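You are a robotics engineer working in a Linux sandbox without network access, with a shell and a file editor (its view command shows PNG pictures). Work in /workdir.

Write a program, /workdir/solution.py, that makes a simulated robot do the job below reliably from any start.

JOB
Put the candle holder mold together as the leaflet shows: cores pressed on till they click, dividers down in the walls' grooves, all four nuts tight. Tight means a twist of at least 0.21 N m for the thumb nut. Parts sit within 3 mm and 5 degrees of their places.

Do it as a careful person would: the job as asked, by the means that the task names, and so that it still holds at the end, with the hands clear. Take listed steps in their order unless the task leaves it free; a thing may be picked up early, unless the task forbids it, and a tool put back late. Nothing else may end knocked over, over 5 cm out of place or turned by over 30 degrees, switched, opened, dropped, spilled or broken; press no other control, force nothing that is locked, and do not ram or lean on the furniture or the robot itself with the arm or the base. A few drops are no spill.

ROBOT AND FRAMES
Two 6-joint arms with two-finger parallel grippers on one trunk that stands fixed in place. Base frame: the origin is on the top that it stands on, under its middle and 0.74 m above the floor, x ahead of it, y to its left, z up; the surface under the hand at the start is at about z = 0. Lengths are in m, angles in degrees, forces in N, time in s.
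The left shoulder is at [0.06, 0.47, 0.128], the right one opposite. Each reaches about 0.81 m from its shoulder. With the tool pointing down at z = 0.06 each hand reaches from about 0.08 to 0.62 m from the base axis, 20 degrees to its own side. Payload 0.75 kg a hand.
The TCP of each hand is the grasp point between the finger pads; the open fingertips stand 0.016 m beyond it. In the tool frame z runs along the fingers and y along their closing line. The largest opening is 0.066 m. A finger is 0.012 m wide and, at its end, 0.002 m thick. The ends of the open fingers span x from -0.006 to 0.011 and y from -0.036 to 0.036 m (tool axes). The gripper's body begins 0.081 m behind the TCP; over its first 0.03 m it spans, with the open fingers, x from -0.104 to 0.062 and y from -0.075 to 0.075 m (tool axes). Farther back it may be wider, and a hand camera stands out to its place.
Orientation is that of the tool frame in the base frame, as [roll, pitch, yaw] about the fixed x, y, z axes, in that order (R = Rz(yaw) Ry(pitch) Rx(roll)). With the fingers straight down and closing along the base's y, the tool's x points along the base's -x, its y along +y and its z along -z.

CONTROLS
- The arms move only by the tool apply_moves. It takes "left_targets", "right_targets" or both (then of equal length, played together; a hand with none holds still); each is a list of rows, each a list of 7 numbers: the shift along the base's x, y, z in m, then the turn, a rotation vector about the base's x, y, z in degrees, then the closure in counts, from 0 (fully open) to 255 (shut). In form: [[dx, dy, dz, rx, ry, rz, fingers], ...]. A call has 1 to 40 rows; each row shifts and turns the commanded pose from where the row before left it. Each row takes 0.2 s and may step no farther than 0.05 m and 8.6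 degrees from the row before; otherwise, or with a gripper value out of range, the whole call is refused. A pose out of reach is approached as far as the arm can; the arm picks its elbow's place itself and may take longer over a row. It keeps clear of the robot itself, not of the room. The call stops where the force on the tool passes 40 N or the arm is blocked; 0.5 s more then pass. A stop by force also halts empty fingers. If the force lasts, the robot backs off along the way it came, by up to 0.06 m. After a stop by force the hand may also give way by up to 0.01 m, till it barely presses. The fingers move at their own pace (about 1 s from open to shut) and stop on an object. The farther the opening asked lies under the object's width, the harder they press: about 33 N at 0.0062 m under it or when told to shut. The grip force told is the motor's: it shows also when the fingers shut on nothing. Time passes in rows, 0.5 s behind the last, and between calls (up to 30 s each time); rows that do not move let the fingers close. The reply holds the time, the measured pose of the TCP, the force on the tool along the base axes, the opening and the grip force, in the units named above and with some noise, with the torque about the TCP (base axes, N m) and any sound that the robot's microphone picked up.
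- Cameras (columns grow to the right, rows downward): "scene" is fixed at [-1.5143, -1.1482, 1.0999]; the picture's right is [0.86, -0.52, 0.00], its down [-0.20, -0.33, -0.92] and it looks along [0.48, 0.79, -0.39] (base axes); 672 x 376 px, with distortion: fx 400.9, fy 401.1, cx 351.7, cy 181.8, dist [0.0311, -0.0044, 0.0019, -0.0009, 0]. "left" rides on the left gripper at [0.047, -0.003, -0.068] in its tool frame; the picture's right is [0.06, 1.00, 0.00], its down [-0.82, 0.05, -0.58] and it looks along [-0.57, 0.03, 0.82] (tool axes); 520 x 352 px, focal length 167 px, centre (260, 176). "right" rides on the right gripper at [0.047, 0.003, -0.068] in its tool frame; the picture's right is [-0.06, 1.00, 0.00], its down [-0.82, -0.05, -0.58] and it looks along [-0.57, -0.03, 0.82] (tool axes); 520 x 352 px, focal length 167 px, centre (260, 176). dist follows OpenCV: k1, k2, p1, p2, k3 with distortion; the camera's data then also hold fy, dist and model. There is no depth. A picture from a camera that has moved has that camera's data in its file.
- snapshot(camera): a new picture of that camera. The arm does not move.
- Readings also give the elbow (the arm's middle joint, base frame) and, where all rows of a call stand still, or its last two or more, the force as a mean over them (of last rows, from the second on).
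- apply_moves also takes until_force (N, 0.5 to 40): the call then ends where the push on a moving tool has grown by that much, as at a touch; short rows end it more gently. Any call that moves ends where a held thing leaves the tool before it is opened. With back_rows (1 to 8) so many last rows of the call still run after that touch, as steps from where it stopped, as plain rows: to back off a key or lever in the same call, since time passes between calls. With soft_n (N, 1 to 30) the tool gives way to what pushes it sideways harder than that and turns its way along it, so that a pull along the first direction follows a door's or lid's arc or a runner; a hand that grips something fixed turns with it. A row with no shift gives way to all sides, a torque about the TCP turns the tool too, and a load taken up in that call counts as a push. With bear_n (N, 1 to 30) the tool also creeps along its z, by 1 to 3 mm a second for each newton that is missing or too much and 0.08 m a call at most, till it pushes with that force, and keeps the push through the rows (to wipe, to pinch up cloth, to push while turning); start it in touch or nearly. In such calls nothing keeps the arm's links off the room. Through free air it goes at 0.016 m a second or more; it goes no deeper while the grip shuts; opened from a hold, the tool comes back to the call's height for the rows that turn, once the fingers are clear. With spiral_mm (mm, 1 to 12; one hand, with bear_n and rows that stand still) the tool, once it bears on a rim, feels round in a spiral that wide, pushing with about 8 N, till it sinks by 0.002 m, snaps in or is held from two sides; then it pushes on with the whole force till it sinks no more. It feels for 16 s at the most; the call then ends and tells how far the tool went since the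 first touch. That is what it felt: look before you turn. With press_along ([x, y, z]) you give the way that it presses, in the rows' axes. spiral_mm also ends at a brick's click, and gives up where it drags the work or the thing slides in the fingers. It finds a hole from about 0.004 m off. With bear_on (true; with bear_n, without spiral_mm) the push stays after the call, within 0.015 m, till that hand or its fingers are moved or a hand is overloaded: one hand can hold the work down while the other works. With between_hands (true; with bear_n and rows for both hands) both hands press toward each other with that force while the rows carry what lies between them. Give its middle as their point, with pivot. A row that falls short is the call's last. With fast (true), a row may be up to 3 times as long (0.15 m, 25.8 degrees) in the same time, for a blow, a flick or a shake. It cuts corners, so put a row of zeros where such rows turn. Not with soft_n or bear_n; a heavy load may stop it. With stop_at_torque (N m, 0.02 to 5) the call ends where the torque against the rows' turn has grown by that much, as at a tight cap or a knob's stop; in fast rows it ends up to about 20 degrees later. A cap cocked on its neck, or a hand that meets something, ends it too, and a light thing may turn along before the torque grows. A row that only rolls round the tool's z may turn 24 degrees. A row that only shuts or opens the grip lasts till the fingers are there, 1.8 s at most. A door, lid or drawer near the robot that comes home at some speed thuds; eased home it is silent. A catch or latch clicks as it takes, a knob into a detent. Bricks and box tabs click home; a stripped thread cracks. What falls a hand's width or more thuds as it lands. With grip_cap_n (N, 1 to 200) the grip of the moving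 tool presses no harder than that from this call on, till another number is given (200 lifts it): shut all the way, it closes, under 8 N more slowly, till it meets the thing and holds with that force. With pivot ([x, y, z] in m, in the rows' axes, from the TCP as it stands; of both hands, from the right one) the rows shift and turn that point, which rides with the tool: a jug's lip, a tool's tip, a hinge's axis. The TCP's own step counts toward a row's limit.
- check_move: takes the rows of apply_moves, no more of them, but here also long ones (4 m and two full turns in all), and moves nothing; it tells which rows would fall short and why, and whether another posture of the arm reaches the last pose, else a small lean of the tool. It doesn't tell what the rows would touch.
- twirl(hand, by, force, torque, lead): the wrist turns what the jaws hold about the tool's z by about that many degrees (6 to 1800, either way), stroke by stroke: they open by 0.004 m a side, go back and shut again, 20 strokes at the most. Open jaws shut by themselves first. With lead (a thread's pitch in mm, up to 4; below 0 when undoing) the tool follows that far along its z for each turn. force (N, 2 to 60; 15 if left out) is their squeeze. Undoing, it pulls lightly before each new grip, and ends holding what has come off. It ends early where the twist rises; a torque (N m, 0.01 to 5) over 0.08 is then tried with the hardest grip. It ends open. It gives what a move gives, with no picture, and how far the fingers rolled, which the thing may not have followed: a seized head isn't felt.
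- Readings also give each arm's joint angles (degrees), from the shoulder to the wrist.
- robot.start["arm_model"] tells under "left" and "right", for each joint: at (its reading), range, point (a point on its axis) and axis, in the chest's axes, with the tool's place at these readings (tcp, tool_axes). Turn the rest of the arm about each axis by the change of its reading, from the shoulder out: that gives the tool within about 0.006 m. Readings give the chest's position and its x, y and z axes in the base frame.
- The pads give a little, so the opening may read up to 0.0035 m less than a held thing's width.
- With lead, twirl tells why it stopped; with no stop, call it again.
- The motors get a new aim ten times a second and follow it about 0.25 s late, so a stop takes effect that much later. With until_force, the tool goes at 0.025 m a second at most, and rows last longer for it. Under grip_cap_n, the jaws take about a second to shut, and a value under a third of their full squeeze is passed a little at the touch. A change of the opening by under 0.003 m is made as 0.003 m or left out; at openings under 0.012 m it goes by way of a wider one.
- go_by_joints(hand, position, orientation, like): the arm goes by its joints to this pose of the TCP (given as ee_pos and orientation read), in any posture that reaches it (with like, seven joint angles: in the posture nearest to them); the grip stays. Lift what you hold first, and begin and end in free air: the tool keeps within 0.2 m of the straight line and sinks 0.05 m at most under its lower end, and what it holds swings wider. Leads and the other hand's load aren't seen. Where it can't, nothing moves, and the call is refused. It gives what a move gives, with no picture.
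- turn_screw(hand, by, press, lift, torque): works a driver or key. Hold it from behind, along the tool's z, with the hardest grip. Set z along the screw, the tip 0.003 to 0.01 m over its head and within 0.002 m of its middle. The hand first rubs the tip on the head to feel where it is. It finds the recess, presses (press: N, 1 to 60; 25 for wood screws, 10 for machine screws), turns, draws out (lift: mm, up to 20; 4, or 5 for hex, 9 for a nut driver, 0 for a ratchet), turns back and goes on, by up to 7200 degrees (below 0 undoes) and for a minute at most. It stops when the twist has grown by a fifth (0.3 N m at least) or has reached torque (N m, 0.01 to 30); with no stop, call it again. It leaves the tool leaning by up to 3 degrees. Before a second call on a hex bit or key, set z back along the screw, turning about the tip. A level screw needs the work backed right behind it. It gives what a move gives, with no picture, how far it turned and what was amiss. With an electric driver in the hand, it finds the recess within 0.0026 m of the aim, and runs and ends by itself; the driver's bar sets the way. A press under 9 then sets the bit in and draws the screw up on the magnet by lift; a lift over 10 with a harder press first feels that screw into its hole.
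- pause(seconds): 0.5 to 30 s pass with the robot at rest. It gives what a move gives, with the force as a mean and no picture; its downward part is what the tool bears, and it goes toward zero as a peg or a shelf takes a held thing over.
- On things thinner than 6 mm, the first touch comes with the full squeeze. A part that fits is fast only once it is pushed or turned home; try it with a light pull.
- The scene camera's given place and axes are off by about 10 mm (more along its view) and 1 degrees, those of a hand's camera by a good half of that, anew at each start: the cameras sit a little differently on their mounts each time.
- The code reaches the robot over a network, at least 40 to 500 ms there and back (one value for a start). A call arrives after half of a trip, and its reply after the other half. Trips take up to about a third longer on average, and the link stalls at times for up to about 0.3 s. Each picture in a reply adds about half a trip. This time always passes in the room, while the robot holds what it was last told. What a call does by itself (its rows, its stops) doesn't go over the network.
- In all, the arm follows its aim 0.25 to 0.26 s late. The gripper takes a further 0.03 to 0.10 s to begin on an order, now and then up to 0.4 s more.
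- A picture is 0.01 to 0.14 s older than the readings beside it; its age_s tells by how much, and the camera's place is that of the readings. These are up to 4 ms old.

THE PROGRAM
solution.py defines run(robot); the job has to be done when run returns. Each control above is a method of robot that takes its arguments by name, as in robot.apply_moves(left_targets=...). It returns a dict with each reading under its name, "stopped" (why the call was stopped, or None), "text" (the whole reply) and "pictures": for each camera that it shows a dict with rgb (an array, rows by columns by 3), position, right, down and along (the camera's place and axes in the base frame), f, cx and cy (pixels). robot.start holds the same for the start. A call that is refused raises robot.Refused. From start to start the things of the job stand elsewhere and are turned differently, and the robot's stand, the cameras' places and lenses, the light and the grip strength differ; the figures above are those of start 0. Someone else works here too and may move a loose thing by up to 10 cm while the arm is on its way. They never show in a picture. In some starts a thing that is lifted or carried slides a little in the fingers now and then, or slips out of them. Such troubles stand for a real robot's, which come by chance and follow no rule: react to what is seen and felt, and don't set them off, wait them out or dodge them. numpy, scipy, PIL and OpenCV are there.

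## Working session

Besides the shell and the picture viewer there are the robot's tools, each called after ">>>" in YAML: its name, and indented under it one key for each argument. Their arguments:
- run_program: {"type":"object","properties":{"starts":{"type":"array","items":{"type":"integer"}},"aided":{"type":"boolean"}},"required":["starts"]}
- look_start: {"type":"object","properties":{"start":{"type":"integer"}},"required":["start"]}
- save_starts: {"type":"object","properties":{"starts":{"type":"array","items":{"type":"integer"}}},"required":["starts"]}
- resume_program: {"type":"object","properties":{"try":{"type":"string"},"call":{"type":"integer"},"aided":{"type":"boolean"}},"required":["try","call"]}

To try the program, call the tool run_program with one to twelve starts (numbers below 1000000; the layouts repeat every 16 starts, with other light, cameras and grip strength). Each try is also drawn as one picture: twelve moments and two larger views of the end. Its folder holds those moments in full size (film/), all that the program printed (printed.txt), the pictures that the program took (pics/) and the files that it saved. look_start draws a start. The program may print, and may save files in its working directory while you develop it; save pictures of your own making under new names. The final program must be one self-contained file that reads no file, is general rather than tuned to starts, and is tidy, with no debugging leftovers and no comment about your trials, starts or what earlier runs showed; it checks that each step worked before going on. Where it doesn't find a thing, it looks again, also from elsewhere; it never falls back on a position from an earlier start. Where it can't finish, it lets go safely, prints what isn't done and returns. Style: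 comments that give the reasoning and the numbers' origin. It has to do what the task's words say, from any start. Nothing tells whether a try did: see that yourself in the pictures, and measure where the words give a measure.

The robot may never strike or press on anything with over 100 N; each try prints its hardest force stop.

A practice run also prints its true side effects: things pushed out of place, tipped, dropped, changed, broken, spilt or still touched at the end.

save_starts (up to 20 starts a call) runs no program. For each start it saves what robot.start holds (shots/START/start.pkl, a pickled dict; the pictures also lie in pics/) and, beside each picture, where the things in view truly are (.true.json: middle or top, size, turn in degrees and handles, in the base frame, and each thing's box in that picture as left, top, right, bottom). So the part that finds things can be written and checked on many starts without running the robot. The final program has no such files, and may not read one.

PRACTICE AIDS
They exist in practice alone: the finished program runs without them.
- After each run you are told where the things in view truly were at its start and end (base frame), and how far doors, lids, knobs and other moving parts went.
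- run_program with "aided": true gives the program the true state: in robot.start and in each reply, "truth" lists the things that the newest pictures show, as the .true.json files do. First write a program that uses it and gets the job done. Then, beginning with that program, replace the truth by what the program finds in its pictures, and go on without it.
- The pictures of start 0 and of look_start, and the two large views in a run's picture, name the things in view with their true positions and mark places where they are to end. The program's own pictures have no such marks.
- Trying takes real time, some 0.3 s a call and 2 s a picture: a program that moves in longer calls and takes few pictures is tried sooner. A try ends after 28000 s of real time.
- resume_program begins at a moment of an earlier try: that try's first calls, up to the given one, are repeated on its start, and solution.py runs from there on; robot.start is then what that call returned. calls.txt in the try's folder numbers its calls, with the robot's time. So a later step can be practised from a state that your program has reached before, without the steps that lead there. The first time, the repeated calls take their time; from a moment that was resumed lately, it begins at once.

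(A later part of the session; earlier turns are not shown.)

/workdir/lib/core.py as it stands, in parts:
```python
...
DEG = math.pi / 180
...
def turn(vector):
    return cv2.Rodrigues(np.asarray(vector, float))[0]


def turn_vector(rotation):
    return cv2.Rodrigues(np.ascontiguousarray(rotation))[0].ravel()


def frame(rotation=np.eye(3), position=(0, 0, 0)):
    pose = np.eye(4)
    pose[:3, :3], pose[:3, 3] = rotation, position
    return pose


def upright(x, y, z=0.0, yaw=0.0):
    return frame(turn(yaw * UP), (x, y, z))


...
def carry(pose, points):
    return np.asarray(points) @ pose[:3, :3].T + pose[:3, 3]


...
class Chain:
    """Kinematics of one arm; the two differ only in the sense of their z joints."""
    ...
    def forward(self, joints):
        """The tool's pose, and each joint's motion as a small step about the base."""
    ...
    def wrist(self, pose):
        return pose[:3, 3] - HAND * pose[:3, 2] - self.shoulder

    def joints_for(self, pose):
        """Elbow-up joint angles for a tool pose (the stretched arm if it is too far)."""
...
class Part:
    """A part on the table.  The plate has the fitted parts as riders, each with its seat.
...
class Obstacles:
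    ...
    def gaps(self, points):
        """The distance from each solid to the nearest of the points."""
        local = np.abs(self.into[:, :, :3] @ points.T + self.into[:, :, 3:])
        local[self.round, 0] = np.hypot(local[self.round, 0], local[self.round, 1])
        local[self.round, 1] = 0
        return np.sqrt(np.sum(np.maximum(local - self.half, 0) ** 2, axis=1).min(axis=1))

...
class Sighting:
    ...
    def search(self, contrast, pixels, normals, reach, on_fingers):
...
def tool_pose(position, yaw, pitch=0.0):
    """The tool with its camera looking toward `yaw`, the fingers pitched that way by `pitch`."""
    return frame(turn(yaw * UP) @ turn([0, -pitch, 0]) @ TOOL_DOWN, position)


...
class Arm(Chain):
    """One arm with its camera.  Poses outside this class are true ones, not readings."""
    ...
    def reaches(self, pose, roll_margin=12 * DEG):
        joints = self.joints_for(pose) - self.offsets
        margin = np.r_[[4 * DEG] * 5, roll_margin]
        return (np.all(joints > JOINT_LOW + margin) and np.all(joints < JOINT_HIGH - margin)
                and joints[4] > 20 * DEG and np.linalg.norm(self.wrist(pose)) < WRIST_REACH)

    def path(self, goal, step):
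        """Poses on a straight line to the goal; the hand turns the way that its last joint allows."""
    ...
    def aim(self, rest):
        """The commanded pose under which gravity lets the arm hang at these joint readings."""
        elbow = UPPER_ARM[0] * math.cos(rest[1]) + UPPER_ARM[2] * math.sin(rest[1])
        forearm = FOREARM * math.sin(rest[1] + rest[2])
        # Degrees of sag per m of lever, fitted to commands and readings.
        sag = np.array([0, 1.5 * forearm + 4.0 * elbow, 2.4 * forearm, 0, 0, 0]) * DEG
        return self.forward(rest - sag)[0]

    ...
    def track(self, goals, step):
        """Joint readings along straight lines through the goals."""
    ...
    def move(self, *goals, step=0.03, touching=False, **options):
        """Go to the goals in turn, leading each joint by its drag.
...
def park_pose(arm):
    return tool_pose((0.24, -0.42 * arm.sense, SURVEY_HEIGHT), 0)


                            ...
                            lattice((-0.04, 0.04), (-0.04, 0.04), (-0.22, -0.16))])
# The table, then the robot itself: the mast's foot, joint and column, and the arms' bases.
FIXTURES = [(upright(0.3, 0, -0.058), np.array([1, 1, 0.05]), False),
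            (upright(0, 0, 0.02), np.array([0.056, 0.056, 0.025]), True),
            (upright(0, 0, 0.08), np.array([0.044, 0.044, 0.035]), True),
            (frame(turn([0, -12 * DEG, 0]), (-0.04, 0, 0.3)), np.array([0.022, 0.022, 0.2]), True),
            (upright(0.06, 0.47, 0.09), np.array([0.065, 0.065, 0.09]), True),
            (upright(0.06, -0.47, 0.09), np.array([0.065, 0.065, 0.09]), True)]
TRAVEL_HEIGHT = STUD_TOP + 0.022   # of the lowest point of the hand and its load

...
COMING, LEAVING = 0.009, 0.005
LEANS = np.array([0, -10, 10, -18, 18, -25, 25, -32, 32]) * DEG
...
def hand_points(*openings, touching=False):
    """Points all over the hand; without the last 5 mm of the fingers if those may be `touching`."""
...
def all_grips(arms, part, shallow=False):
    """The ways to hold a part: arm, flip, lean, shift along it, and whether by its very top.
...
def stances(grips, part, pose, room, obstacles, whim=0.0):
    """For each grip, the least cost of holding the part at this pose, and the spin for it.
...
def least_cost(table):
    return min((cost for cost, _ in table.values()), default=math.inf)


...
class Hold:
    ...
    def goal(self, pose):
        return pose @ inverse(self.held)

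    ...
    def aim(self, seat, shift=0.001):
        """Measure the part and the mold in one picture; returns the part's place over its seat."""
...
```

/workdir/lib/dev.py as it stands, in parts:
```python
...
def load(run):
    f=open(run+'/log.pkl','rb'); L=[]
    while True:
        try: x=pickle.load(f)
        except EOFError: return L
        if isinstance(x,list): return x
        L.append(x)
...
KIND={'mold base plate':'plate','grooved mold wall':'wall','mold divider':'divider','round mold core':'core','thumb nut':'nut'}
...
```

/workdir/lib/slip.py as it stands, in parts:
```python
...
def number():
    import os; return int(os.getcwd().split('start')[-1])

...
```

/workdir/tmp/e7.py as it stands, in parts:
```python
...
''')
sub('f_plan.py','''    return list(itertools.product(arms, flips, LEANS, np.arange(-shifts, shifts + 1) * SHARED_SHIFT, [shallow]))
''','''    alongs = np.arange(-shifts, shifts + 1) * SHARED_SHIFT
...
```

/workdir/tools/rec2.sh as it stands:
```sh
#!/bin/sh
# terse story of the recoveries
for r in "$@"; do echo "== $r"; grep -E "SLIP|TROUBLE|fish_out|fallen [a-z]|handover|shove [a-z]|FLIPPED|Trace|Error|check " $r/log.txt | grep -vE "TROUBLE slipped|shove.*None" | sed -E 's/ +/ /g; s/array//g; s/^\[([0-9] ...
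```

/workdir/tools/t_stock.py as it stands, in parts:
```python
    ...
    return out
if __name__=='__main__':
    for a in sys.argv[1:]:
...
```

```bash
cd /workdir; W=1200 sh tools/rec2.sh runs/035_start116 | cut -c1-700; grep -n "SLIP nut" -A60 runs/035_start116/log.txt | cut -c1-260 | head -70
```

```text
== runs/035_start116

58 SLIP core|99 F:U 262,59,26,1,0|177 T: the wall is not where it was| +w|
234 SLIP wall|276 F:L 316,238,11. ,1,31| HO| +w| +d|
372 SLIP divider| +d|
506 SLIP nut|547 F:L  63,-337,14,2,94|554 T: the right arm fell short of its aim|591 F:L  64,-336,14,1,95|593 T: the right arm fell short of its aim|630 F:L  64,-336,14,0,95|635 T: the right arm fell short of its aim|672 F:L  64,-336,15,2,95|678 T: the right arm fell short of its aim|715 F:L  64,-336,15,6,95|716 T: the right arm fell short of its aim|752 F:L  64,-336,14,1,95|754 T: the right arm fell short of its aim|
424:[506] SLIP nut 38 of 43 [104.  42. 101.]
425-[509] TROUBLE slipped
426-[537] find_mold [(1036, 1234), (38, 673), (270, 1252), (1042, 1234), (1010, 1184), (273, 1040)] [231.68  68.84]
427-[537] loose [('nut', [150.0, -240.0, 0.0]), ('nut', [418.0, -399.0, 0.0]), ('nut', [523.0, -230.0, 0.0])]
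428-[547] fallen nut (True, array([  63.81, -337.27,   14.34]), 2, 94)
429-[547] TRUE wall [0.217, 0.025, 0.037] tilt 0 yaw -11.0
430-[547] TRUE wall [0.235, 0.11, 0.037] tilt 0 yaw 169.0
431-[547] TRUE divider [0.259, 0.059, 0.037] tilt 0 yaw -102.0
432-[547] TRUE divider [0.124, 0.087, 0.037] tilt 0 yaw -102.0
433-[547] TRUE divider [0.191, 0.074, 0.037] tilt 0 yaw -102.0
434-[547] TRUE divider [0.327, 0.047, 0.037] tilt 0 yaw 79.0
435-[547] TRUE core [0.293, 0.054, 0.026] tilt 0 yaw -87.0
436-[547] TRUE core [0.225, 0.067, 0.026] tilt 0 yaw -126.0
437-[547] TRUE core [0.158, 0.081, 0.026] tilt 0 yaw -110.0
438-[547] TRUE nut [0.055, -0.336, 0.015] tilt 90 yaw -86.0
439-[547] plan nut right direct 1.3 from [  64.04 -337.58] to [  64.04 -337.58] lean 0 room 0.009
440-[553]     locate nut [ 0.63 -0.39  1.18] [-0.    0.03  0.61] 42/42 sd [0.66 0.39 1.36] 
441-[554]    < apply_moves None ["right hand out of reach, approached as far as the arm can: row 1 (row 1: the arm would meet the robot's body; short by 0.016 m and 1.0 degrees)"]
442-[554] TROUBLE the right arm fell short of its aim
443-[582] find_mold [(1285, 1542), (40, 382), (407, 1687), (1292, 1546), (707, 1558), (263, 1370)] [231.57  68.64]
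444-[582] loose [('nut', [523.0, -230.0, 0.0]), ('nut', [418.0, -399.0, 0.0]), ('nut', [149.0, -240.0, 0.0])]
445-[591] fallen nut (True, array([  64.35, -336.78,   14.86]), 1, 95)
446-[591] TRUE wall [0.217, 0.025, 0.037] tilt 0 yaw -11.0
447-[591] TRUE wall [0.235, 0.11, 0.037] tilt 0 yaw 169.0
448-[591] TRUE divider [0.259, 0.059, 0.037] tilt 0 yaw -102.0
449-[591] TRUE divider [0.124, 0.087, 0.037] tilt 0 yaw -102.0
450-[591] TRUE divider [0.191, 0.074, 0.037] tilt 0 yaw -102.0
451-[591] TRUE divider [0.327, 0.047, 0.037] tilt 0 yaw 79.0
452-[591] TRUE core [0.293, 0.054, 0.026] tilt 0 yaw -87.0
453-[591] TRUE core [0.225, 0.067, 0.026] tilt 0 yaw -126.0
454-[591] TRUE core [0.158, 0.081, 0.026] tilt 0 yaw -110.0
455-[591] TRUE nut [0.055, -0.336, 0.015] tilt 90 yaw -86.0
456-[591] plan nut right direct 2.9 from [  64.6  -336.71] to [  64.6  -336.71] lean 0 room 0.009
457-[593]    < apply_moves None ["right hand out of reach, approached as far as the arm can: row 6 (row 6: the arm would meet the robot's body; short by 0.013 m and 0.0 degrees)"]
458-[593] TROUBLE the right arm fell short of its aim
459-[621] find_mold [(1863, 2225), (38, 491), (1861, 2210), (561, 2098), (547, 2008), (1860, 2217)] [231.81  68.52]
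460-[621] loose [('nut', [149.0, -240.0, 0.0]), ('nut', [418.0, -400.0, 0.0]), ('nut', [523.0, -230.0, 0.0])]
461-[630] fallen nut (True, array([  64.39, -336.69,   14.47]), 0, 95)
462-[630] TRUE wall [0.217, 0.025, 0.037] tilt 0 yaw -11.0
463-[630] TRUE wall [0.235, 0.11, 0.037] tilt 0 yaw 169.0
464-[630] TRUE divider [0.259, 0.059, 0.037] tilt 0 yaw -102.0
465-[630] TRUE divider [0.124, 0.087, 0.037] tilt 0 yaw -102.0
466-[630] TRUE divider [0.191, 0.074, 0.037] tilt 0 yaw -102.0
467-[630] TRUE divider [0.327, 0.047, 0.037] tilt 0 yaw 79.0
468-[630] TRUE core [0.293, 0.054, 0.026] tilt 0 yaw -87.0
469-[630] TRUE core [0.225, 0.067, 0.026] tilt 0 yaw -126.0
470-[630] TRUE core [0.158, 0.081, 0.026] tilt 0 yaw -110.0
471-[630] TRUE nut [0.055, -0.336, 0.015] tilt 90 yaw -86.0
472-[630] plan nut right direct 2.3 from [  64.34 -336.67] to [  64.34 -336.67] lean 0 room 0.009
473-[634]     locate nut [ 0.19 -0.35  0.89] [-0.86  0.01 -0.37] 42/42 sd [0.64 0.42 1.37] 
474-[635]    < apply_moves None ["right hand out of reach, approached as far as the arm can: row 1 (row 1: the arm would meet the robot's body; short by 0.02 m and 1.0 degrees)"]
475-[635] TROUBLE the right arm fell short of its aim
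476-[663] find_mold [(998, 1203), (44, 702), (257, 1223), (1006, 1211), (980, 1163), (280, 1032)] [231.76  69.01]
477-[663] loose [('nut', [150.0, -239.0, 0.0]), ('nut', [418.0, -399.0, 0.0]), ('nut', [523.0, -230.0, 0.0])]
478-[672] fallen nut (True, array([  64.44, -336.54,   15.43]), 2, 95)
479-[672] TRUE wall [0.217, 0.025, 0.037] tilt 0 yaw -11.0
480-[672] TRUE wall [0.235, 0.11, 0.037] tilt 0 yaw 169.0
481-[672] TRUE divider [0.259, 0.059, 0.037] tilt 0 yaw -102.0
482-[672] TRUE divider [0.124, 0.087, 0.037] tilt 0 yaw -102.0
483-[672] TRUE divider [0.191, 0.074, 0.037] tilt 0 yaw -102.0
484-[672] TRUE divider [0.327, 0.047, 0.037] tilt 0 yaw 79.0
```

```bash
cd /workdir; grep -h "out of reach" runs/0[2-3]*/log.txt | sed -E 's/^\[[0-9]+\] *//' | cut -c1-220 | sed -E 's/[0-9.]+/N/g' | sort | uniq -c | sort -rn | head; grep -l "robot's body" runs/0[2-3]*/log.txt; grep -E "plan nut|out of reach" runs/035_start116/log.txt | cut -c1-230 | tail -12; ls runs/035_start116/v05*; python3 - <<'E'
import pickle
s=pickle.load(open('/workdir/shots/1001/start.pkl','rb'))
print(s['arm_model']['right'])
E
```

```text
      6 < apply_moves None ["right hand out of reach, approached as far as the arm can: row N (row N: the arm would meet the robot's body; short by N m and N degrees)"]
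      3 < apply_moves None ['right hand out of reach, approached as far as the arm can: row N (row N: joint N at its end (N is at the shoulder); short by N m and N degrees)']
      3 < apply_moves None ['left hand out of reach, approached as far as the arm can: row N (row N: joint N at its end (N is at the shoulder); short by N m and N degrees)']
runs/035_start116/log.txt
[547] plan nut right direct 1.3 from [  64.04 -337.58] to [  64.04 -337.58] lean 0 room 0.009
[554]    < apply_moves None ["right hand out of reach, approached as far as the arm can: row 1 (row 1: the arm would meet the robot's body; short by 0.016 m and 1.0 degrees)"]
[591] plan nut right direct 2.9 from [  64.6  -336.71] to [  64.6  -336.71] lean 0 room 0.009
[593]    < apply_moves None ["right hand out of reach, approached as far as the arm can: row 6 (row 6: the arm would meet the robot's body; short by 0.013 m and 0.0 degrees)"]
[630] plan nut right direct 2.3 from [  64.34 -336.67] to [  64.34 -336.67] lean 0 room 0.009
[635]    < apply_moves None ["right hand out of reach, approached as far as the arm can: row 1 (row 1: the arm would meet the robot's body; short by 0.02 m and 1.0 degrees)"]
[672] plan nut right relay 5.3 from [  64.61 -336.05] to [ 260. -280.] lean -10 room 0.009
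[678]    < apply_moves None ["right hand out of reach, approached as far as the arm can: row 2 (row 2: the arm would meet the robot's body; short by 0.005 m and 0.0 degrees)"]
[715] plan nut right relay 4.0 from [  64.55 -335.05] to [ 260. -280.] lean -25 room 0.009
[716]    < apply_moves None ["right hand out of reach, approached as far as the arm can: row 40 (row 40: the arm would meet the robot's body; short by 0.004 m and 0.0 degrees)"]
[752] plan nut right direct 3.0 from [  64.79 -336.7 ] to [  64.79 -336.7 ] lean 0 room 0.009
[754]    < apply_moves None ["right hand out of reach, approached as far as the arm can: row 7 (row 7: the arm would meet the robot's body; short by 0.006 m and 0.0 degrees)"]
runs/035_start116/v0501_above.jpg
runs/035_start116/v0553_above.jpg
{'at': [35.24, -16.67, 0.0, 84.12, 0.12, 113.53, 35.1], 'range': [[-175.0, 175.0], [-104.0, 70.0], [0.0, 0.0], [2.0, 178.0], [-175.0, 175.0], [-105.0, 126.0], [-175.0, 175.0]], 'point': [[0.06, -0.47, -0.048], [0.06, -0.47, 0.0], [0.06, -0.47, 0.0], [0.0363, -0.4867, 0.3045], [0.1872, -0.3801, 0.3812], [0.2626, -0.3268, 0.4195], [0.261, -0.3277, 0.3148]], 'axis': [[0.0, 0.0, 1.0], [-0.577, 0.8167, 0.0], [0.0, 0.0, 0.0], [-0.577, 0.8167, 0.0], [0.7543, 0.5329, 0.3834], [-0.5777, 0.8163, 0.0019], [-0.0151, -0.0084, -0.9999]], 'slides': [False, False, False, False, False, False, False], 'tcp': [0.2597, -0.3285, 0.2198], 'tool_axes': [[-0.9999, -0.0025, 0.0144], [-0.0026, 1.0, -0.0083], [-0.0143, -0.0084, -0.9999]]}
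```

```bash
cd /workdir; cat > solution.py <<'E'
import sys,pickle; sys.path.insert(0,'/workdir/lib')
import core, slip
from core import *
def run(robot):
    n=slip.number(); rng=np.random.default_rng(n); side='right' if n%2 else 'left'
    a=Arm(robot,side); a.move(park_pose(a)); out=[]
    while len(out)<350:
        if n%4<2:
            r,az=rng.uniform(.08,.2),rng.uniform(-20,115)*DEG*a.sense; P=a.shoulder+[r*math.cos(az),r*math.sin(az),0]
        else:
            r,az=rng.uniform(.07,.2),-rng.uniform(-30,110)*DEG*a.sense; P=np.array([r*math.cos(az),r*math.sin(az),0])
        P[2]=rng.uniform(.012,.13); goal=tool_pose(P,rng.uniform(-3.15,3.15),rng.choice(LEANS))
        if not a.reaches(goal): continue
        hub=frame(goal[:3,:3],(.25,-.25*a.sense,.15))
        tr=a.track([hub,goal],.05); tr=tr[::3]+[tr[-1]]
        aims=[a.aim(a.rest)]+[a.forward(j)[0] for j in tr[1:]]
        rows=[np.r_[b[:3,3]-p[:3,3],turn_vector(b[:3,:3]@p[:3,:3].T)/DEG].tolist()+[0] for p,b in zip(aims,aims[1:])]
        try: t=robot.check_move(**{side+'_targets':rows})['text']
        except robot.Refused as e: t='REFUSED '+str(e)
        out.append((side,goal,len(rows),t))
    pickle.dump(out,open('probe.pkl','wb'))
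E
```

```text
(no output)
```

>>> run_program:
  starts: [120,121,123]
  aided: true

```text
start 120: the program ran to its end; ended at 73 s after 351 calls; force stops 0; side effects: none; picture: runs/036_start120/film.png
truly, at the start (base frame, m): mold base plate middle [0.19, 0.069, 0.038], turned -90.0 degrees; grooved mold wall middle [0.458, 0.238, 0.02], turned 0.0 degrees; grooved mold wall middle [0.251, 0.317, 0.02], turned -166.0 degrees; mold divider middle [0.221, -0.205, 0.026], turned -90.0 degrees; mold divider middle [0.257, -0.205, 0.026], turned -90.0 degrees; mold divider middle [0.293, -0.205, 0.026], turned -90.0 degrees; mold divider middle [0.329, -0.205, 0.026], turned -90.0 degrees; round mold core middle [0.376, -0.015, 0.009], turned -74.0 degrees; round mold core middle [0.145, -0.174, 0.009], turned 143.0 degrees; round mold core middle [0.378, 0.052, 0.009], turned -79.0 degrees; thumb nut middle [0.36, -0.116, 0.007], turned 68.0 degrees; thumb nut middle [0.384, -0.253, 0.007], turned -163.0 degrees; thumb nut middle [0.325, -0.296, 0.007], turned 44.0 degrees; thumb nut middle [0.401, -0.171, 0.007], turned -120.0 degrees; leaflet middle [0.569, -0.021, 0.133], turned -94.0 degrees; large mixing cup middle [0.57, -0.44, 0.054], turned 131.0 degrees
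truly, at the end (base frame, m): mold base plate middle [0.19, 0.069, 0.038], turned -90.0 degrees; grooved mold wall middle [0.458, 0.238, 0.02], turned 0.0 degrees; grooved mold wall middle [0.251, 0.317, 0.02], turned -166.0 degrees; mold divider middle [0.221, -0.205, 0.026], turned -90.0 degrees; mold divider middle [0.257, -0.205, 0.026], turned -90.0 degrees; mold divider middle [0.293, -0.205, 0.026], turned -90.0 degrees; mold divider middle [0.329, -0.205, 0.026], turned -90.0 degrees; round mold core middle [0.376, -0.015, 0.009], turned -74.0 degrees; round mold core middle [0.145, -0.174, 0.009], turned 143.0 degrees; round mold core middle [0.378, 0.052, 0.009], turned -79.0 degrees; thumb nut middle [0.36, -0.116, 0.007], turned 68.0 degrees; thumb nut middle [0.384, -0.253, 0.007], turned -163.0 degrees; thumb nut middle [0.325, -0.296, 0.007], turned 44.0 degrees; thumb nut middle [0.401, -0.171, 0.007], turned -120.0 degrees; poured mosaic piece middle [0.21, 0.504, 0.008], turned -120.0 degrees; poured mosaic piece middle [0.316, 0.506, 0.008], turned -75.0 degrees

start 121: the program ran to its end; ended at 87 s after 351 calls; force stops 0; side effects: none; picture: runs/036_start121/film.png
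truly, at the start (base frame, m): mold base plate middle [0.319, -0.002, 0.038], turned -84.0 degrees; grooved mold wall middle [0.287, 0.289, 0.02], turned -180.0 degrees; grooved mold wall middle [0.369, 0.391, 0.02], turned 178.0 degrees; mold divider middle [0.221, -0.205, 0.026], turned -90.0 degrees; mold divider middle [0.257, -0.205, 0.026], turned -90.0 degrees; mold divider middle [0.293, -0.205, 0.026], turned -90.0 degrees; mold divider middle [0.329, -0.205, 0.026], turned -90.0 degrees; round mold core middle [0.433, 0.225, 0.009], turned -140.0 degrees; round mold core middle [0.393, -0.219, 0.009], turned 148.0 degrees; round mold core middle [0.442, -0.104, 0.009], turned 46.0 degrees; thumb nut middle [0.292, -0.351, 0.007], turned 90.0 degrees; thumb nut middle [0.1, -0.076, 0.007], turned 176.0 degrees; thumb nut middle [0.147, -0.304, 0.007], turned 68.0 degrees; thumb nut middle [0.4, -0.309, 0.007], turned -26.0 degrees; leaflet middle [0.584, 0.03, 0.133], turned -90.0 degrees; large mixing cup middle [0.57, -0.44, 0.054], turned 131.0 degrees
truly, at the end (base frame, m): mold base plate middle [0.319, -0.002, 0.038], turned -84.0 degrees; grooved mold wall middle [0.287, 0.289, 0.02], turned -180.0 degrees; grooved mold wall middle [0.369, 0.391, 0.02], turned 178.0 degrees; mold divider middle [0.221, -0.205, 0.026], turned -90.0 degrees; mold divider middle [0.257, -0.205, 0.026], turned -90.0 degrees; mold divider middle [0.293, -0.205, 0.026], turned -90.0 degrees; mold divider middle [0.329, -0.205, 0.026], turned -90.0 degrees; round mold core middle [0.393, -0.219, 0.009], turned 148.0 degrees; round mold core middle [0.442, -0.104, 0.009], turned 46.0 degrees; thumb nut middle [0.292, -0.351, 0.007], turned 90.0 degrees; thumb nut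 middle [0.1, -0.076, 0.007], turned 176.0 degrees; thumb nut middle [0.147, -0.304, 0.007], turned 68.0 degrees; thumb nut middle [0.4, -0.309, 0.007], turned -26.0 degrees; leaflet middle [0.584, 0.03, 0.133], turned -90.0 degrees; large mixing cup middle [0.57, -0.44, 0.054], turned 131.0 degrees; large mixing cup middle [0.62, -0.36, 0.054], turned -86.0 degrees

start 123: the program ran to its end; ended at 45 s after 351 calls; force stops 0; side effects: none; picture: runs/036_start123/film.png
truly, at the start (base frame, m): mold base plate middle [0.31, 0.082, 0.038], turned 96.0 degrees; grooved mold wall middle [0.414, 0.112, 0.02], turned 90.0 degrees; grooved mold wall middle [0.207, 0.287, 0.02], turned -172.0 degrees; mold divider middle [0.221, -0.205, 0.026], turned -90.0 degrees; mold divider middle [0.257, -0.205, 0.026], turned -90.0 degrees; mold divider middle [0.293, -0.205, 0.026], turned -90.0 degrees; mold divider middle [0.329, -0.205, 0.026], turned -90.0 degrees; round mold core middle [0.299, 0.389, 0.009], turned 120.0 degrees; round mold core middle [0.165, -0.006, 0.009], turned 136.0 degrees; round mold core middle [0.368, -0.147, 0.009], turned 1.0 degrees; thumb nut middle [0.064, -0.122, 0.007], turned 139.0 degrees; thumb nut middle [0.454, -0.167, 0.007], turned -131.0 degrees; thumb nut middle [0.335, -0.305, 0.007], turned 114.0 degrees; thumb nut middle [0.164, -0.238, 0.007], turned 172.0 degrees; leaflet middle [0.59, 0.073, 0.133], turned -90.0 degrees; large mixing cup middle [0.57, -0.44, 0.054], turned 131.0 degrees
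truly, at the end (base frame, m): mold base plate middle [0.31, 0.082, 0.038], turned 96.0 degrees; grooved mold wall middle [0.414, 0.112, 0.02], turned 90.0 degrees; grooved mold wall middle [0.207, 0.287, 0.02], turned -172.0 degrees; mold divider middle [0.221, -0.205, 0.026], turned -90.0 degrees; mold divider middle [0.257, -0.205, 0.026], turned -90.0 degrees; mold divider middle [0.293, -0.205, 0.026], turned -90.0 degrees; mold divider middle [0.329, -0.205, 0.026], turned -90.0 degrees; round mold core middle [0.299, 0.389, 0.009], turned 120.0 degrees; round mold core middle [0.165, -0.006, 0.009], turned 136.0 degrees; round mold core middle [0.368, -0.147, 0.009], turned 1.0 degrees; thumb nut middle [0.064, -0.122, 0.007], turned 139.0 degrees; thumb nut middle [0.454, -0.167, 0.007], turned -131.0 degrees; thumb nut middle [0.335, -0.305, 0.007], turned 114.0 degrees; thumb nut middle [0.164, -0.238, 0.007], turned 172.0 degrees; leaflet middle [0.59, 0.073, 0.133], turned -90.0 degrees; large mixing cup middle [0.57, -0.44, 0.054], turned 131.0 degrees
```

```bash
cd /workdir; cat > tmp/pr.py <<'E'
import sys,pickle,re,collections; sys.path.insert(0,'/workdir/lib')
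from core import *
for s in (120,121,123):
    D=pickle.load(open(f'/workdir/runs/036_start{s}/probe.pkl','rb'))
    C=collections.Counter(re.sub(r'[-0-9.]+','N',t)[:170] for *_,t in D)
    print(s,len(D))
    for k,v in C.most_common(5): print('  ',v,k.replace('\n',' | '))
print([t for *_,t in D if 'body' in t][:2])
E
python3 tmp/pr.py | cut -c1-900
```

```text
120 350
   150 every row is in reach
   109 left hand would fall short: row N, N (row N: the arm would meet the robot's body; short by N m and N degrees; no clear posture reaches the last pose from here)
   29 left hand would fall short: row N, N (row N: the arm would meet the robot's body; short by N m and N degrees; no clear posture reaches the last pose from here; it does wi
   28 left hand would fall short: row N (row N: the arm would meet the robot's body; short by N m and N degrees; no clear posture reaches the last pose from here)
   26 left hand would fall short: row N (row N: the arm would meet the robot's body; short by N m and N degrees; no clear posture reaches the last pose from here; it does with 
121 350
   155 every row is in reach
   103 right hand would fall short: row N, N (row N: the arm would meet the robot's body; short by N m and N degrees; no clear posture reaches the last pose from here)
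   30 right hand would fall short: row N, N (row N: the arm would meet the robot's body; short by N m and N degrees; no clear posture reaches the last pose from here; it does w
   27 right hand would fall short: row N (row N: the arm would meet the robot's body; short by N m and N degrees; no clear posture reaches the last pose from here; it does with
   24 right hand would fall short: row N (row N: the arm would meet the robot's body; short by N m and N degrees; no clear posture reaches the last pose from here)
123 350
   295 every row is in reach
   20 right hand would fall short: row N, N (row N: the arm would meet the robot's body; short by N m and N degrees; no clear posture reaches the last pose from here; it does w
   20 right hand would fall short: row N (row N: the arm would meet the robot's body; short by N m and N degrees; no clear posture reaches the last pose from here; it does with
   5 right hand would fall short: row N, N (row N: the arm would meet the robot's body; short by N m and N degrees; no clear posture reaches the last pose from here)
   4 right hand would fall short: row N (row N: the arm would meet the robot's body; short by N m and N degrees; no clear posture reaches the last pose from here)
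["right hand would fall short: row 5, 6 (row 5: the arm would meet the robot's body; short by 0.069 m and 0.0 degrees; no clear posture reaches the last pose from here; it does with the tool turned by [0.0, 15.0, 0.0] degrees about the base axes)", "right hand would fall short: row 7 (row 7: the arm would meet the robot's body; short by 0.017 m and 0.0 degrees; no clear posture reaches the last pose from here; it does with the tool turned by [0.0, 29.0, -6.0] degrees about the base axes)"]
```

```bash
cd /workdir; cat > tmp/pr2.py <<'E'
import sys,pickle,re,collections; sys.path.insert(0,'/workdir/lib')
from core import *
H=hand_points(.066)
def load(ss):
    out=[]
    for s in ss:
        for side,g,n,t in pickle.load(open(f'/workdir/runs/036_start{s}/probe.pkl','rb')):
            if 'body' in t:
                rows=[int(x) for x in re.search(r'short: row ([0-9, ]+)',t).group(1).replace(',',' ').split()]
                if n in rows: out.append((side,g,1))
            elif 'every row' in t: out.append((side,g,0))
    return out
if __name__=='__main__':
  for ss in ((120,121),(123,)):
    D=load(ss); O=Obstacles(FIXTURES[1:])
    G=np.array([O.gaps(carry(g,H)).min() for _,g,_ in D]); Y=np.array([y for *_,y in D])
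    print(ss,len(D),Y.sum())
    for lo,hi in zip([0,.0005,.002,.005,.01,.015,.02,.03,.04,.05,.07],[.0005,.002,.005,.01,.015,.02,.03,.04,.05,.07,1]):
        m=(G>=lo)&(G<hi); print(f'  {lo:.4f}-{hi:.3f} n={m.sum()} blocked={Y[m].sum()}')
E
python3 tmp/pr2.py
```

```text
(120, 121) 698 393
  0.0000-0.001 n=377 blocked=310
  0.0005-0.002 n=15 blocked=7
  0.0020-0.005 n=19 blocked=9
  0.0050-0.010 n=32 blocked=18
  0.0100-0.015 n=25 blocked=12
  0.0150-0.020 n=20 blocked=8
  0.0200-0.030 n=57 blocked=19
  0.0300-0.040 n=47 blocked=8
  0.0400-0.050 n=42 blocked=1
  0.0500-0.070 n=45 blocked=1
  0.0700-1.000 n=19 blocked=0
(123,) 349 54
  0.0000-0.001 n=89 blocked=51
  0.0005-0.002 n=9 blocked=0
  0.0020-0.005 n=10 blocked=0
  0.0050-0.010 n=16 blocked=0
  0.0100-0.015 n=21 blocked=0
  0.0150-0.020 n=16 blocked=2
  0.0200-0.030 n=35 blocked=1
  0.0300-0.040 n=25 blocked=0
  0.0400-0.050 n=32 blocked=0
  0.0500-0.070 n=48 blocked=0
  0.0700-1.000 n=48 blocked=0
```

```bash
cd /workdir; cat > tmp/pr3.py <<'E'
import sys; sys.path.insert(0,'/workdir/tmp')
from pr2 import *
O=Obstacles(FIXTURES[1:])
for ss in ((120,121),(123,)):
  for side,g,y in load(ss):
    ch=Chain(side); G=O.gaps(carry(g,H)).min()
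    if y and G>(.024 if len(ss)>1 else .002):
        P=carry(g,H); k=np.argmin([O.gaps(p[None]).min() for p in P])
        print(side[0],round(G*1e3),'r',round(np.hypot(*(g[:2,3]-ch.shoulder[:2]))*1e3),'z',round(g[2,3]*1e3),'J',(ch.joints_for(g)/DEG).round().astype(int),'wrist',round(np.linalg.norm(ch.wrist(g))*1e3),'pt',(H[k]*1e3).round().astype(int),'z',round(P[k,2]*1e3))
E
python3 tmp/pr3.py | head -50
```

```text
l 32 r 161 z 15 J [  -6   -2  147   25   62 -153] wrist 227 pt [-30 -80 -70] z 90
l 35 r 173 z 28 J [  1 -20 153   0  48  47] wrist 200 pt [  30   80 -115] z 143
l 28 r 126 z 16 J [ 47  -2 147 -11  66 -12] wrist 228 pt [ 10 -36  16] z 7
l 27 r 154 z 14 J [115 -22 157   0  44  38] wrist 176 pt [  30   80 -115] z 129
l 26 r 154 z 21 J [  11   -9  149   19   60 -150] wrist 218 pt [-30 -80 -70] z 97
l 29 r 126 z 92 J [ 14 -16 141   9  86  14] wrist 260 pt [10 36 16] z 84
l 30 r 154 z 20 J [ 43 -23 157   0  46  34] wrist 179 pt [ 65  15 -95] z 115
l 35 r 148 z 32 J [ 49 -20 152  -6  56 -27] wrist 203 pt [ 30 -80 -70] z 106
l 29 r 194 z 23 J [   3  -22  158  -26   37 -104] wrist 175 pt [-120  -33  -95] z 77
l 37 r 144 z 37 J [ 11 -15 148  -8  63 -18] wrist 223 pt [ 65 -15 -65] z 119
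l 32 r 194 z 23 J [ 17 -11 155  43  50  50] wrist 190 pt [ -30   80 -115] z 105
r 51 r 153 z 93 J [-35 -13 138  15  84  23] wrist 273 pt [ 12 -39   8] z 92
r 26 r 172 z 43 J [ -3 -21 151 -12  54 -66] wrist 211 pt [ 30  80 -70] z 117
r 30 r 136 z 66 J [-14 -18 146  13  74  24] wrist 235 pt [ 30 -80 -70] z 142
r 32 r 177 z 15 J [-37  -9 152  29  52  45] wrist 205 pt [ 30 -80 -70] z 91
r 25 r 161 z 54 J [ -2 -15 147  20  67  38] wrist 230 pt [ 30 -80 -70] z 130
r 28 r 146 z 39 J [ 21  -8 147 -20  69 155] wrist 230 pt [-30 -80 -70] z 114
r 42 r 141 z 92 J [ -1 -14 139 -12  85 -19] wrist 268 pt [10 36 16] z 84
r 27 r 172 z 29 J [ 23 -17 153 -22  52 -60] wrist 200 pt [  0  80 -70] z 95
r 32 r 121 z 55 J [ 34  -9 144  -6  77  -8] wrist 244 pt [ 65  15 -65] z 144
r 25 r 179 z 19 J [ 14 -22 157  13  39 116] wrist 179 pt [ -30  -80 -115] z 127
r 17 r 367 z 29 J [104   5 133 -53  28 -90] wrist 293 pt [ 16 -48 -12] z 47
r 16 r 394 z 105 J [ 111    3  115  -26   50 -111] wrist 373 pt [ 10 -36  16] z 95
r 26 r 383 z 56 J [ 114    6  121  -32   43 -101] wrist 349 pt [ 10 -33  16] z 46
```

```bash
cd /workdir; cat > tmp/pr4.py <<'E'
import sys; sys.path.insert(0,'/workdir/tmp')
from pr2 import *
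from scipy.optimize import differential_evolution
D=load((120,121)); Y=np.array([y for *_,y in D])
P=[];J=[]
for side,g,y in D:
    ch=Chain(side); j=ch.joints_for(g); J.append(j)
    R=turn(ch.sense*j[0]*UP); P.append((carry(g,H)-ch.shoulder)@R)
P=np.array(P);J=np.array(J)
ax=np.c_[np.sin(J[:,1]),0*Y,np.cos(J[:,1])]
def cyl(x0,R,top): return np.maximum(np.hypot(P[...,0]-x0,P[...,1])-R,P[...,2]+.128-top).min(1)
def cap(r,off):
    Q=P-off*np.c_[np.cos(J[:,1]),0*Y,-np.sin(J[:,1])][:,None]
    t=np.clip(np.sum(Q*ax[:,None],2),0,.3); return (np.linalg.norm(Q-t[...,None]*ax[:,None],axis=2)-r).min(1)
def box(x,y,top): return np.maximum(np.maximum(np.abs(P[...,0])-x,np.abs(P[...,1])-y),P[...,2]+.128-top).min(1)
models={'cyl':(lambda p:cyl(0,*p),[(.03,.12),(.03,.3)]),
 'cylx':(lambda p:cyl(*p),[(-.05,.08),(.03,.12),(.03,.3)]),
 'cyl+cap':(lambda p:np.minimum(cyl(0,p[0],p[1]),cap(p[2],p[3])),[(.03,.12),(.03,.3),(.01,.09),(-.03,.06)]),
 'box':(lambda p:box(*p),[(.03,.12),(.02,.12),(.03,.3)]),
 'cyl+box':(lambda p:np.minimum(cyl(0,p[0],p[1]),box(*p[2:])),[(.03,.12),(.03,.3),(.03,.12),(.02,.12),(.03,.3)])}
for k,(f,b) in models.items():
    loss=lambda p:np.mean(np.logaddexp(0,f(p)/.005*(2*Y-1)))
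    r=differential_evolution(loss,b,maxiter=25,popsize=8,seed=0,polish=False); g=f(r.x)
    print(k,r.x.round(3),round(r.fun,3),'acc',np.mean((g<0)==Y).round(3),'max gap blocked',np.sort(g[Y==1])[-4:].round(3),'min gap free',np.sort(g[Y==0])[:3].round(3),flush=True)
E
timeout 550 python3 tmp/pr4.py
```

```text
cyl [0.1 0.1] 0.197 acc 0.927 max gap blocked [0. 0. 0. 0.] min gap free [-0. -0. -0.]
cylx [-0.   0.1  0.1] 0.196 acc 0.923 max gap blocked [0. 0. 0. 0.] min gap free [-0. -0. -0.]
cyl+cap [ 0.1  0.1  0.1 -0. ] 0.157 acc 0.95 max gap blocked [0. 0. 0. 0.] min gap free [-0. -0. -0.]
box [0.1 0.1 0.1] 0.207 acc 0.905 max gap blocked [0. 0. 0. 0.] min gap free [-0. -0. -0.]
cyl+box [0.1 0.1 0.  0.1 0.1] 0.146 acc 0.956 max gap blocked [0. 0. 0. 0.] min gap free [-0. -0. -0.]
```

```bash
cd /workdir; sed -i 's/^D=load/np.set_printoptions(precision=3)\nD=load/' tmp/pr4.py; timeout 550 python3 tmp/pr4.py
```

```text
cyl [0.108 0.094] 0.197 acc 0.927 max gap blocked [0.014 0.015 0.017 0.018] min gap free [-0.012 -0.01  -0.01 ]
cylx [-0.013  0.12   0.094] 0.196 acc 0.923 max gap blocked [0.014 0.015 0.017 0.018] min gap free [-0.012 -0.01  -0.01 ]
cyl+cap [ 0.111  0.085  0.053 -0.013] 0.157 acc 0.95 max gap blocked [0.005 0.006 0.008 0.014] min gap free [-0.022 -0.021 -0.013]
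box [0.102 0.085 0.092] 0.207 acc 0.905 max gap blocked [0.014 0.015 0.017 0.019] min gap free [-0.011 -0.01  -0.01 ]
cyl+box [0.111 0.086 0.04  0.113 0.127] 0.146 acc 0.956 max gap blocked [0.005 0.007 0.01  0.012] min gap free [-0.006 -0.006 -0.005]
```

```bash
cd /workdir; cat > tmp/pr5.py <<'E'
import sys; sys.path.insert(0,'/workdir/tmp')
from pr2 import *
D=load((120,121)); Y=np.array([y for *_,y in D])
def bases(*cs): return [(upright(.06,s*.47,top/2),np.array([R,R,top/2]),True) for R,top in cs for s in (-1,1)]
for cs in ([(.11,.09),(.065,.18)],[(.11,.1),(.065,.18)],[(.112,.1),(.065,.18)],[(.11,.09),(.08,.18)],[(.11,.13)],[(.11,.11)],[(.11,.09)]):
    O=Obstacles(bases(*cs)); G=np.array([O.gaps(carry(g,H)).min() for _,g,_ in D])
    print(cs,' '.join(f'{lo*1e3:.0f}:{Y[(G>=lo)&(G<hi)].sum()}/{((G>=lo)&(G<hi)).sum()}' for lo,hi in zip([0,.002,.005,.01,.014,.02],[.002,.005,.01,.014,.02,1])))
E
python3 tmp/pr5.py; grep -n "def rec\|resume" tools/*.py lib/*.py | head -5; sed -n 536,548p runs/035_start116/calls.txt | tr '\n' ';'
```

```text
[(0.11, 0.09), (0.065, 0.18)] 0:390/486 2:1/23 5:2/37 10:0/17 14:0/26 20:0/109
[(0.11, 0.1), (0.065, 0.18)] 0:391/508 2:1/27 5:1/30 10:0/17 14:0/22 20:0/94
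[(0.112, 0.1), (0.065, 0.18)] 0:391/522 2:2/21 5:0/28 10:0/15 14:0/24 20:0/88
[(0.11, 0.09), (0.08, 0.18)] 0:390/507 2:1/15 5:2/46 10:0/19 14:0/26 20:0/85
[(0.11, 0.13)] 0:392/549 2:0/21 5:1/24 10:0/16 14:0/20 20:0/68
[(0.11, 0.11)] 0:390/510 2:1/25 5:2/27 10:0/19 14:0/22 20:0/95
[(0.11, 0.09)] 0:369/404 2:4/26 5:9/53 10:4/29 14:5/46 20:2/140
536 1275.3 s snapshot;537 1278.4 s apply_moves;538 1292.0 s apply_moves;539 1292.4 s snapshot;540 1297.4 s apply_moves;541 1297.8 s snapshot;542 1303.0 s apply_moves;543 1303.5 s snapshot;544 1308.0 s apply_moves;545 1308.4 s snapshot;546 1313.7 s apply_moves;547 1314.1 s snapshot;548 1336.1 s apply_moves;
```

```bash
cd /workdir; python3 - <<'E'
import sys; sys.path.insert(0,'/workdir/tmp'); from ed import *
sub('f_plan.py','''# The table, then the robot itself: the mast's foot, joint and column, and the arms' bases.
''','''# The table, then the robot itself: the mast's foot, joint and column, and the arms' bases.  These
# include the room that the controller keeps around them, as check_move tells it.
''')
sub('f_plan.py','''np.array([0.022, 0.022, 0.2]), True),
            (upright(0.06, 0.47, 0.09), np.array([0.065, 0.065, 0.09]), True),
            (upright(0.06, -0.47, 0.09), np.array([0.065, 0.065, 0.09]), True)]
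''','''np.array([0.022, 0.022, 0.2]), True)]
FIXTURES += [(upright(0.06, y, top / 2), np.array([radius, radius, top / 2]), True)
             for y in (-0.47, 0.47) for radius, top in ((0.11, 0.09), (0.065, 0.18))]
''')
E
sh tools/build.sh; cat tools/t_next.py; ls runs/035_start116 | grep stock | tr '\n' ' '; python3 tools/t_next.py 035_start116:509 | cut -c1-200 | tail; ls shots | wc -l; cat > tmp/near.py <<'E'
import sys,json,glob; sys.path.insert(0,'/workdir/lib')
from core import *
import dev
seen={}
for f in glob.glob('/workdir/shots/*/pics/*.true.json')+glob.glob('/workdir/shots/*/*.true.json'):
    T=json.load(open(f)); T=T if isinstance(T,list) else T.get('things',T.get('truth'))
    for t in T:
        k=dev.KIND.get(t['name'])
        if k in('nut','core','wall'): seen[k,tuple(np.round(t['centre'],2))]=t
class A(Chain):
    offsets=np.zeros(6); reaches=Arm.reaches
arms=[A('left'),A('right')]; out=[]
for (k,_),t in seen.items():
    P=np.array(t['centre']); r=min(np.hypot(*(P-a.shoulder)[:2]) for a in arms)
    if r<(.3 if k=='wall' else .2):
        p=Part(k,upright(P[0],P[1],0,t['yaw']*DEG)); s=stances(all_grips(arms,p),p,p.pose,COMING,Obstacles(FIXTURES))
        print(k,(P*1e3).round(),round(r,3),len(s),round(least_cost(s),2))
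E
python3 tmp/near.py | head -30
```

```text
"""what would the job do next after these stocks: t_next.py RUN:N..."""
import sys; sys.path.insert(0,'/workdir/tools')
from t_stock import *
from core import *
import os
class Stop(Exception): pass
def stop(*a,**k): raise Stop
for a in sys.argv[1:]:
    run,n=a.split(':'); n=max(k for k in [int(f[-8:-4]) for f in glob.glob(f'/workdir/runs/{run}/stock*.pkl')] if k<=int(n))
    b,V,T=stock(run,n); redo(b,V); [setattr(r,'floor',None) for r in b.plate.riders]; print(run,n,report(b,T))
    for arm in b.arms: arm.joints=arm.joints_for(park_pose(arm))
    c.log=lambda *a:print('    ',*a); b.travel=stop
    J=Job.__new__(Job); J.bench=b; J.setbacks=J.stages=0; t=time.time()
    try: J.bring(J.to_do()[0])
    except Stop: pass
    except Trouble as e: print('    T',e)
    print('     %.0fs'%(time.time()-t)); c.log=lambda *a:None
stock0063.pkl stock0178.pkl stock0240.pkl stock0377.pkl stock0511.pkl stock0556.pkl stock0595.pkl stock0637.pkl stock0680.pkl stock0717.pkl 035_start116 377 []
     plan divider right direct 3.1 from [275.77 -83.85] to [-34.5   0. ] lean 10 room 0.009
     0s
136
wall [251. 317.  20.] 0.245 18 0.02
wall [233. 314.  20.] 0.233 18 0.03
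nut [ 166. -365.    7.] 0.149 7 0.58
nut [ 110. -344.    7.] 0.136 3 0.66
wall [304. 310.  20.] 0.292 17 0.01
wall [207. 287.  20.] 0.235 18 0.02
wall [314. 349.  20.] 0.281 18 0.01
wall [345. 398.  20.] 0.294 12 0.0
nut [ 178. -327.    7.] 0.185 9 0.27
wall [287. 289.  20.] 0.29 18 0.01
nut [ 147. -304.    7.] 0.187 9 0.19
```

```bash
cd /workdir; python3 tools/t_next.py 035_start116:511 | cut -c1-200 | tail; cat > tmp/near2.py <<'E'
import sys; sys.path.insert(0,'/workdir/lib')
from core import *
class A(Chain):
    offsets=np.zeros(6); reaches=Arm.reaches
arms=[A('left'),A('right')]; old=Obstacles(FIXTURES[:4]+FIXTURES[5::2]); new=Obstacles(FIXTURES)
for kind,lying in (('nut',0),('core',0),('nut',1)):
  for r in (.11,.12,.128,.136,.145,.155,.17):
    row=[]
    for az in (0,45,90):
      for yaw in ((0,45,90) if lying else (0,)):
        P=arms[1].shoulder+r*np.array([math.cos(az*DEG),math.sin(az*DEG),0])
        p=Part(kind,upright(P[0],P[1],0,(az+yaw)*DEG),bool(lying))
        row.append('/'.join(str(len(stances(all_grips(arms,p),p,p.pose,room,O))) for O,room in ((old,COMING),(new,COMING),(new,.004))))
    print(kind,lying,r,*row)
E
python3 tmp/near2.py
```

```text
035_start116 511 ['nut lying True floor None tilt 2/90 err [ 9. -1. -1.]']
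     plan nut right direct 3.6 from [  64.04 -337.58] to [  64.04 -337.58] lean 0 room 0.009
     1s
nut 0 0.11 3/0/0 3/0/0 3/0/0
nut 0 0.12 6/0/0 6/0/0 6/0/0
nut 0 0.128 8/3/3 8/3/3 8/3/3
nut 0 0.136 8/3/4 8/3/4 8/3/4
nut 0 0.145 9/6/7 9/6/7 9/6/7
nut 0 0.155 9/8/8 9/8/8 9/8/8
nut 0 0.17 9/8/8 9/8/8 9/8/8
core 0 0.11 3/0/0 3/0/0 3/0/0
core 0 0.12 6/3/3 6/3/3 6/3/3
core 0 0.128 7/4/4 7/4/4 7/4/4
core 0 0.136 8/4/4 8/4/4 8/4/4
core 0 0.145 9/5/5 9/5/5 9/5/5
core 0 0.155 9/7/8 9/7/8 9/7/8
core 0 0.17 9/8/8 9/8/8 9/8/8
nut 1 0.11 3/0/0 3/0/0 0/0/0 3/0/0 3/0/0 0/0/0 3/0/0 3/0/0 0/0/0
nut 1 0.12 4/3/2 4/0/0 0/0/0 4/3/2 4/0/0 0/0/0 4/3/2 4/0/0 0/0/0
nut 1 0.128 4/4/4 4/0/0 0/0/0 4/4/4 4/0/0 0/0/0 4/4/4 4/0/0 0/0/0
nut 1 0.136 5/5/5 6/2/2 0/0/0 5/5/5 6/2/2 0/0/0 5/5/5 6/2/2 0/0/0
nut 1 0.145 5/5/5 10/5/6 2/0/0 5/5/5 10/5/6 2/0/0 5/5/5 10/5/6 2/0/0
nut 1 0.155 6/5/5 11/8/9 18/0/4 6/5/5 11/8/9 18/0/4 6/5/5 11/8/9 18/0/4
nut 1 0.17 7/5/5 13/11/11 18/4/4 7/5/5 13/11/11 18/4/4 7/5/5 13/11/11 18/4/4
```

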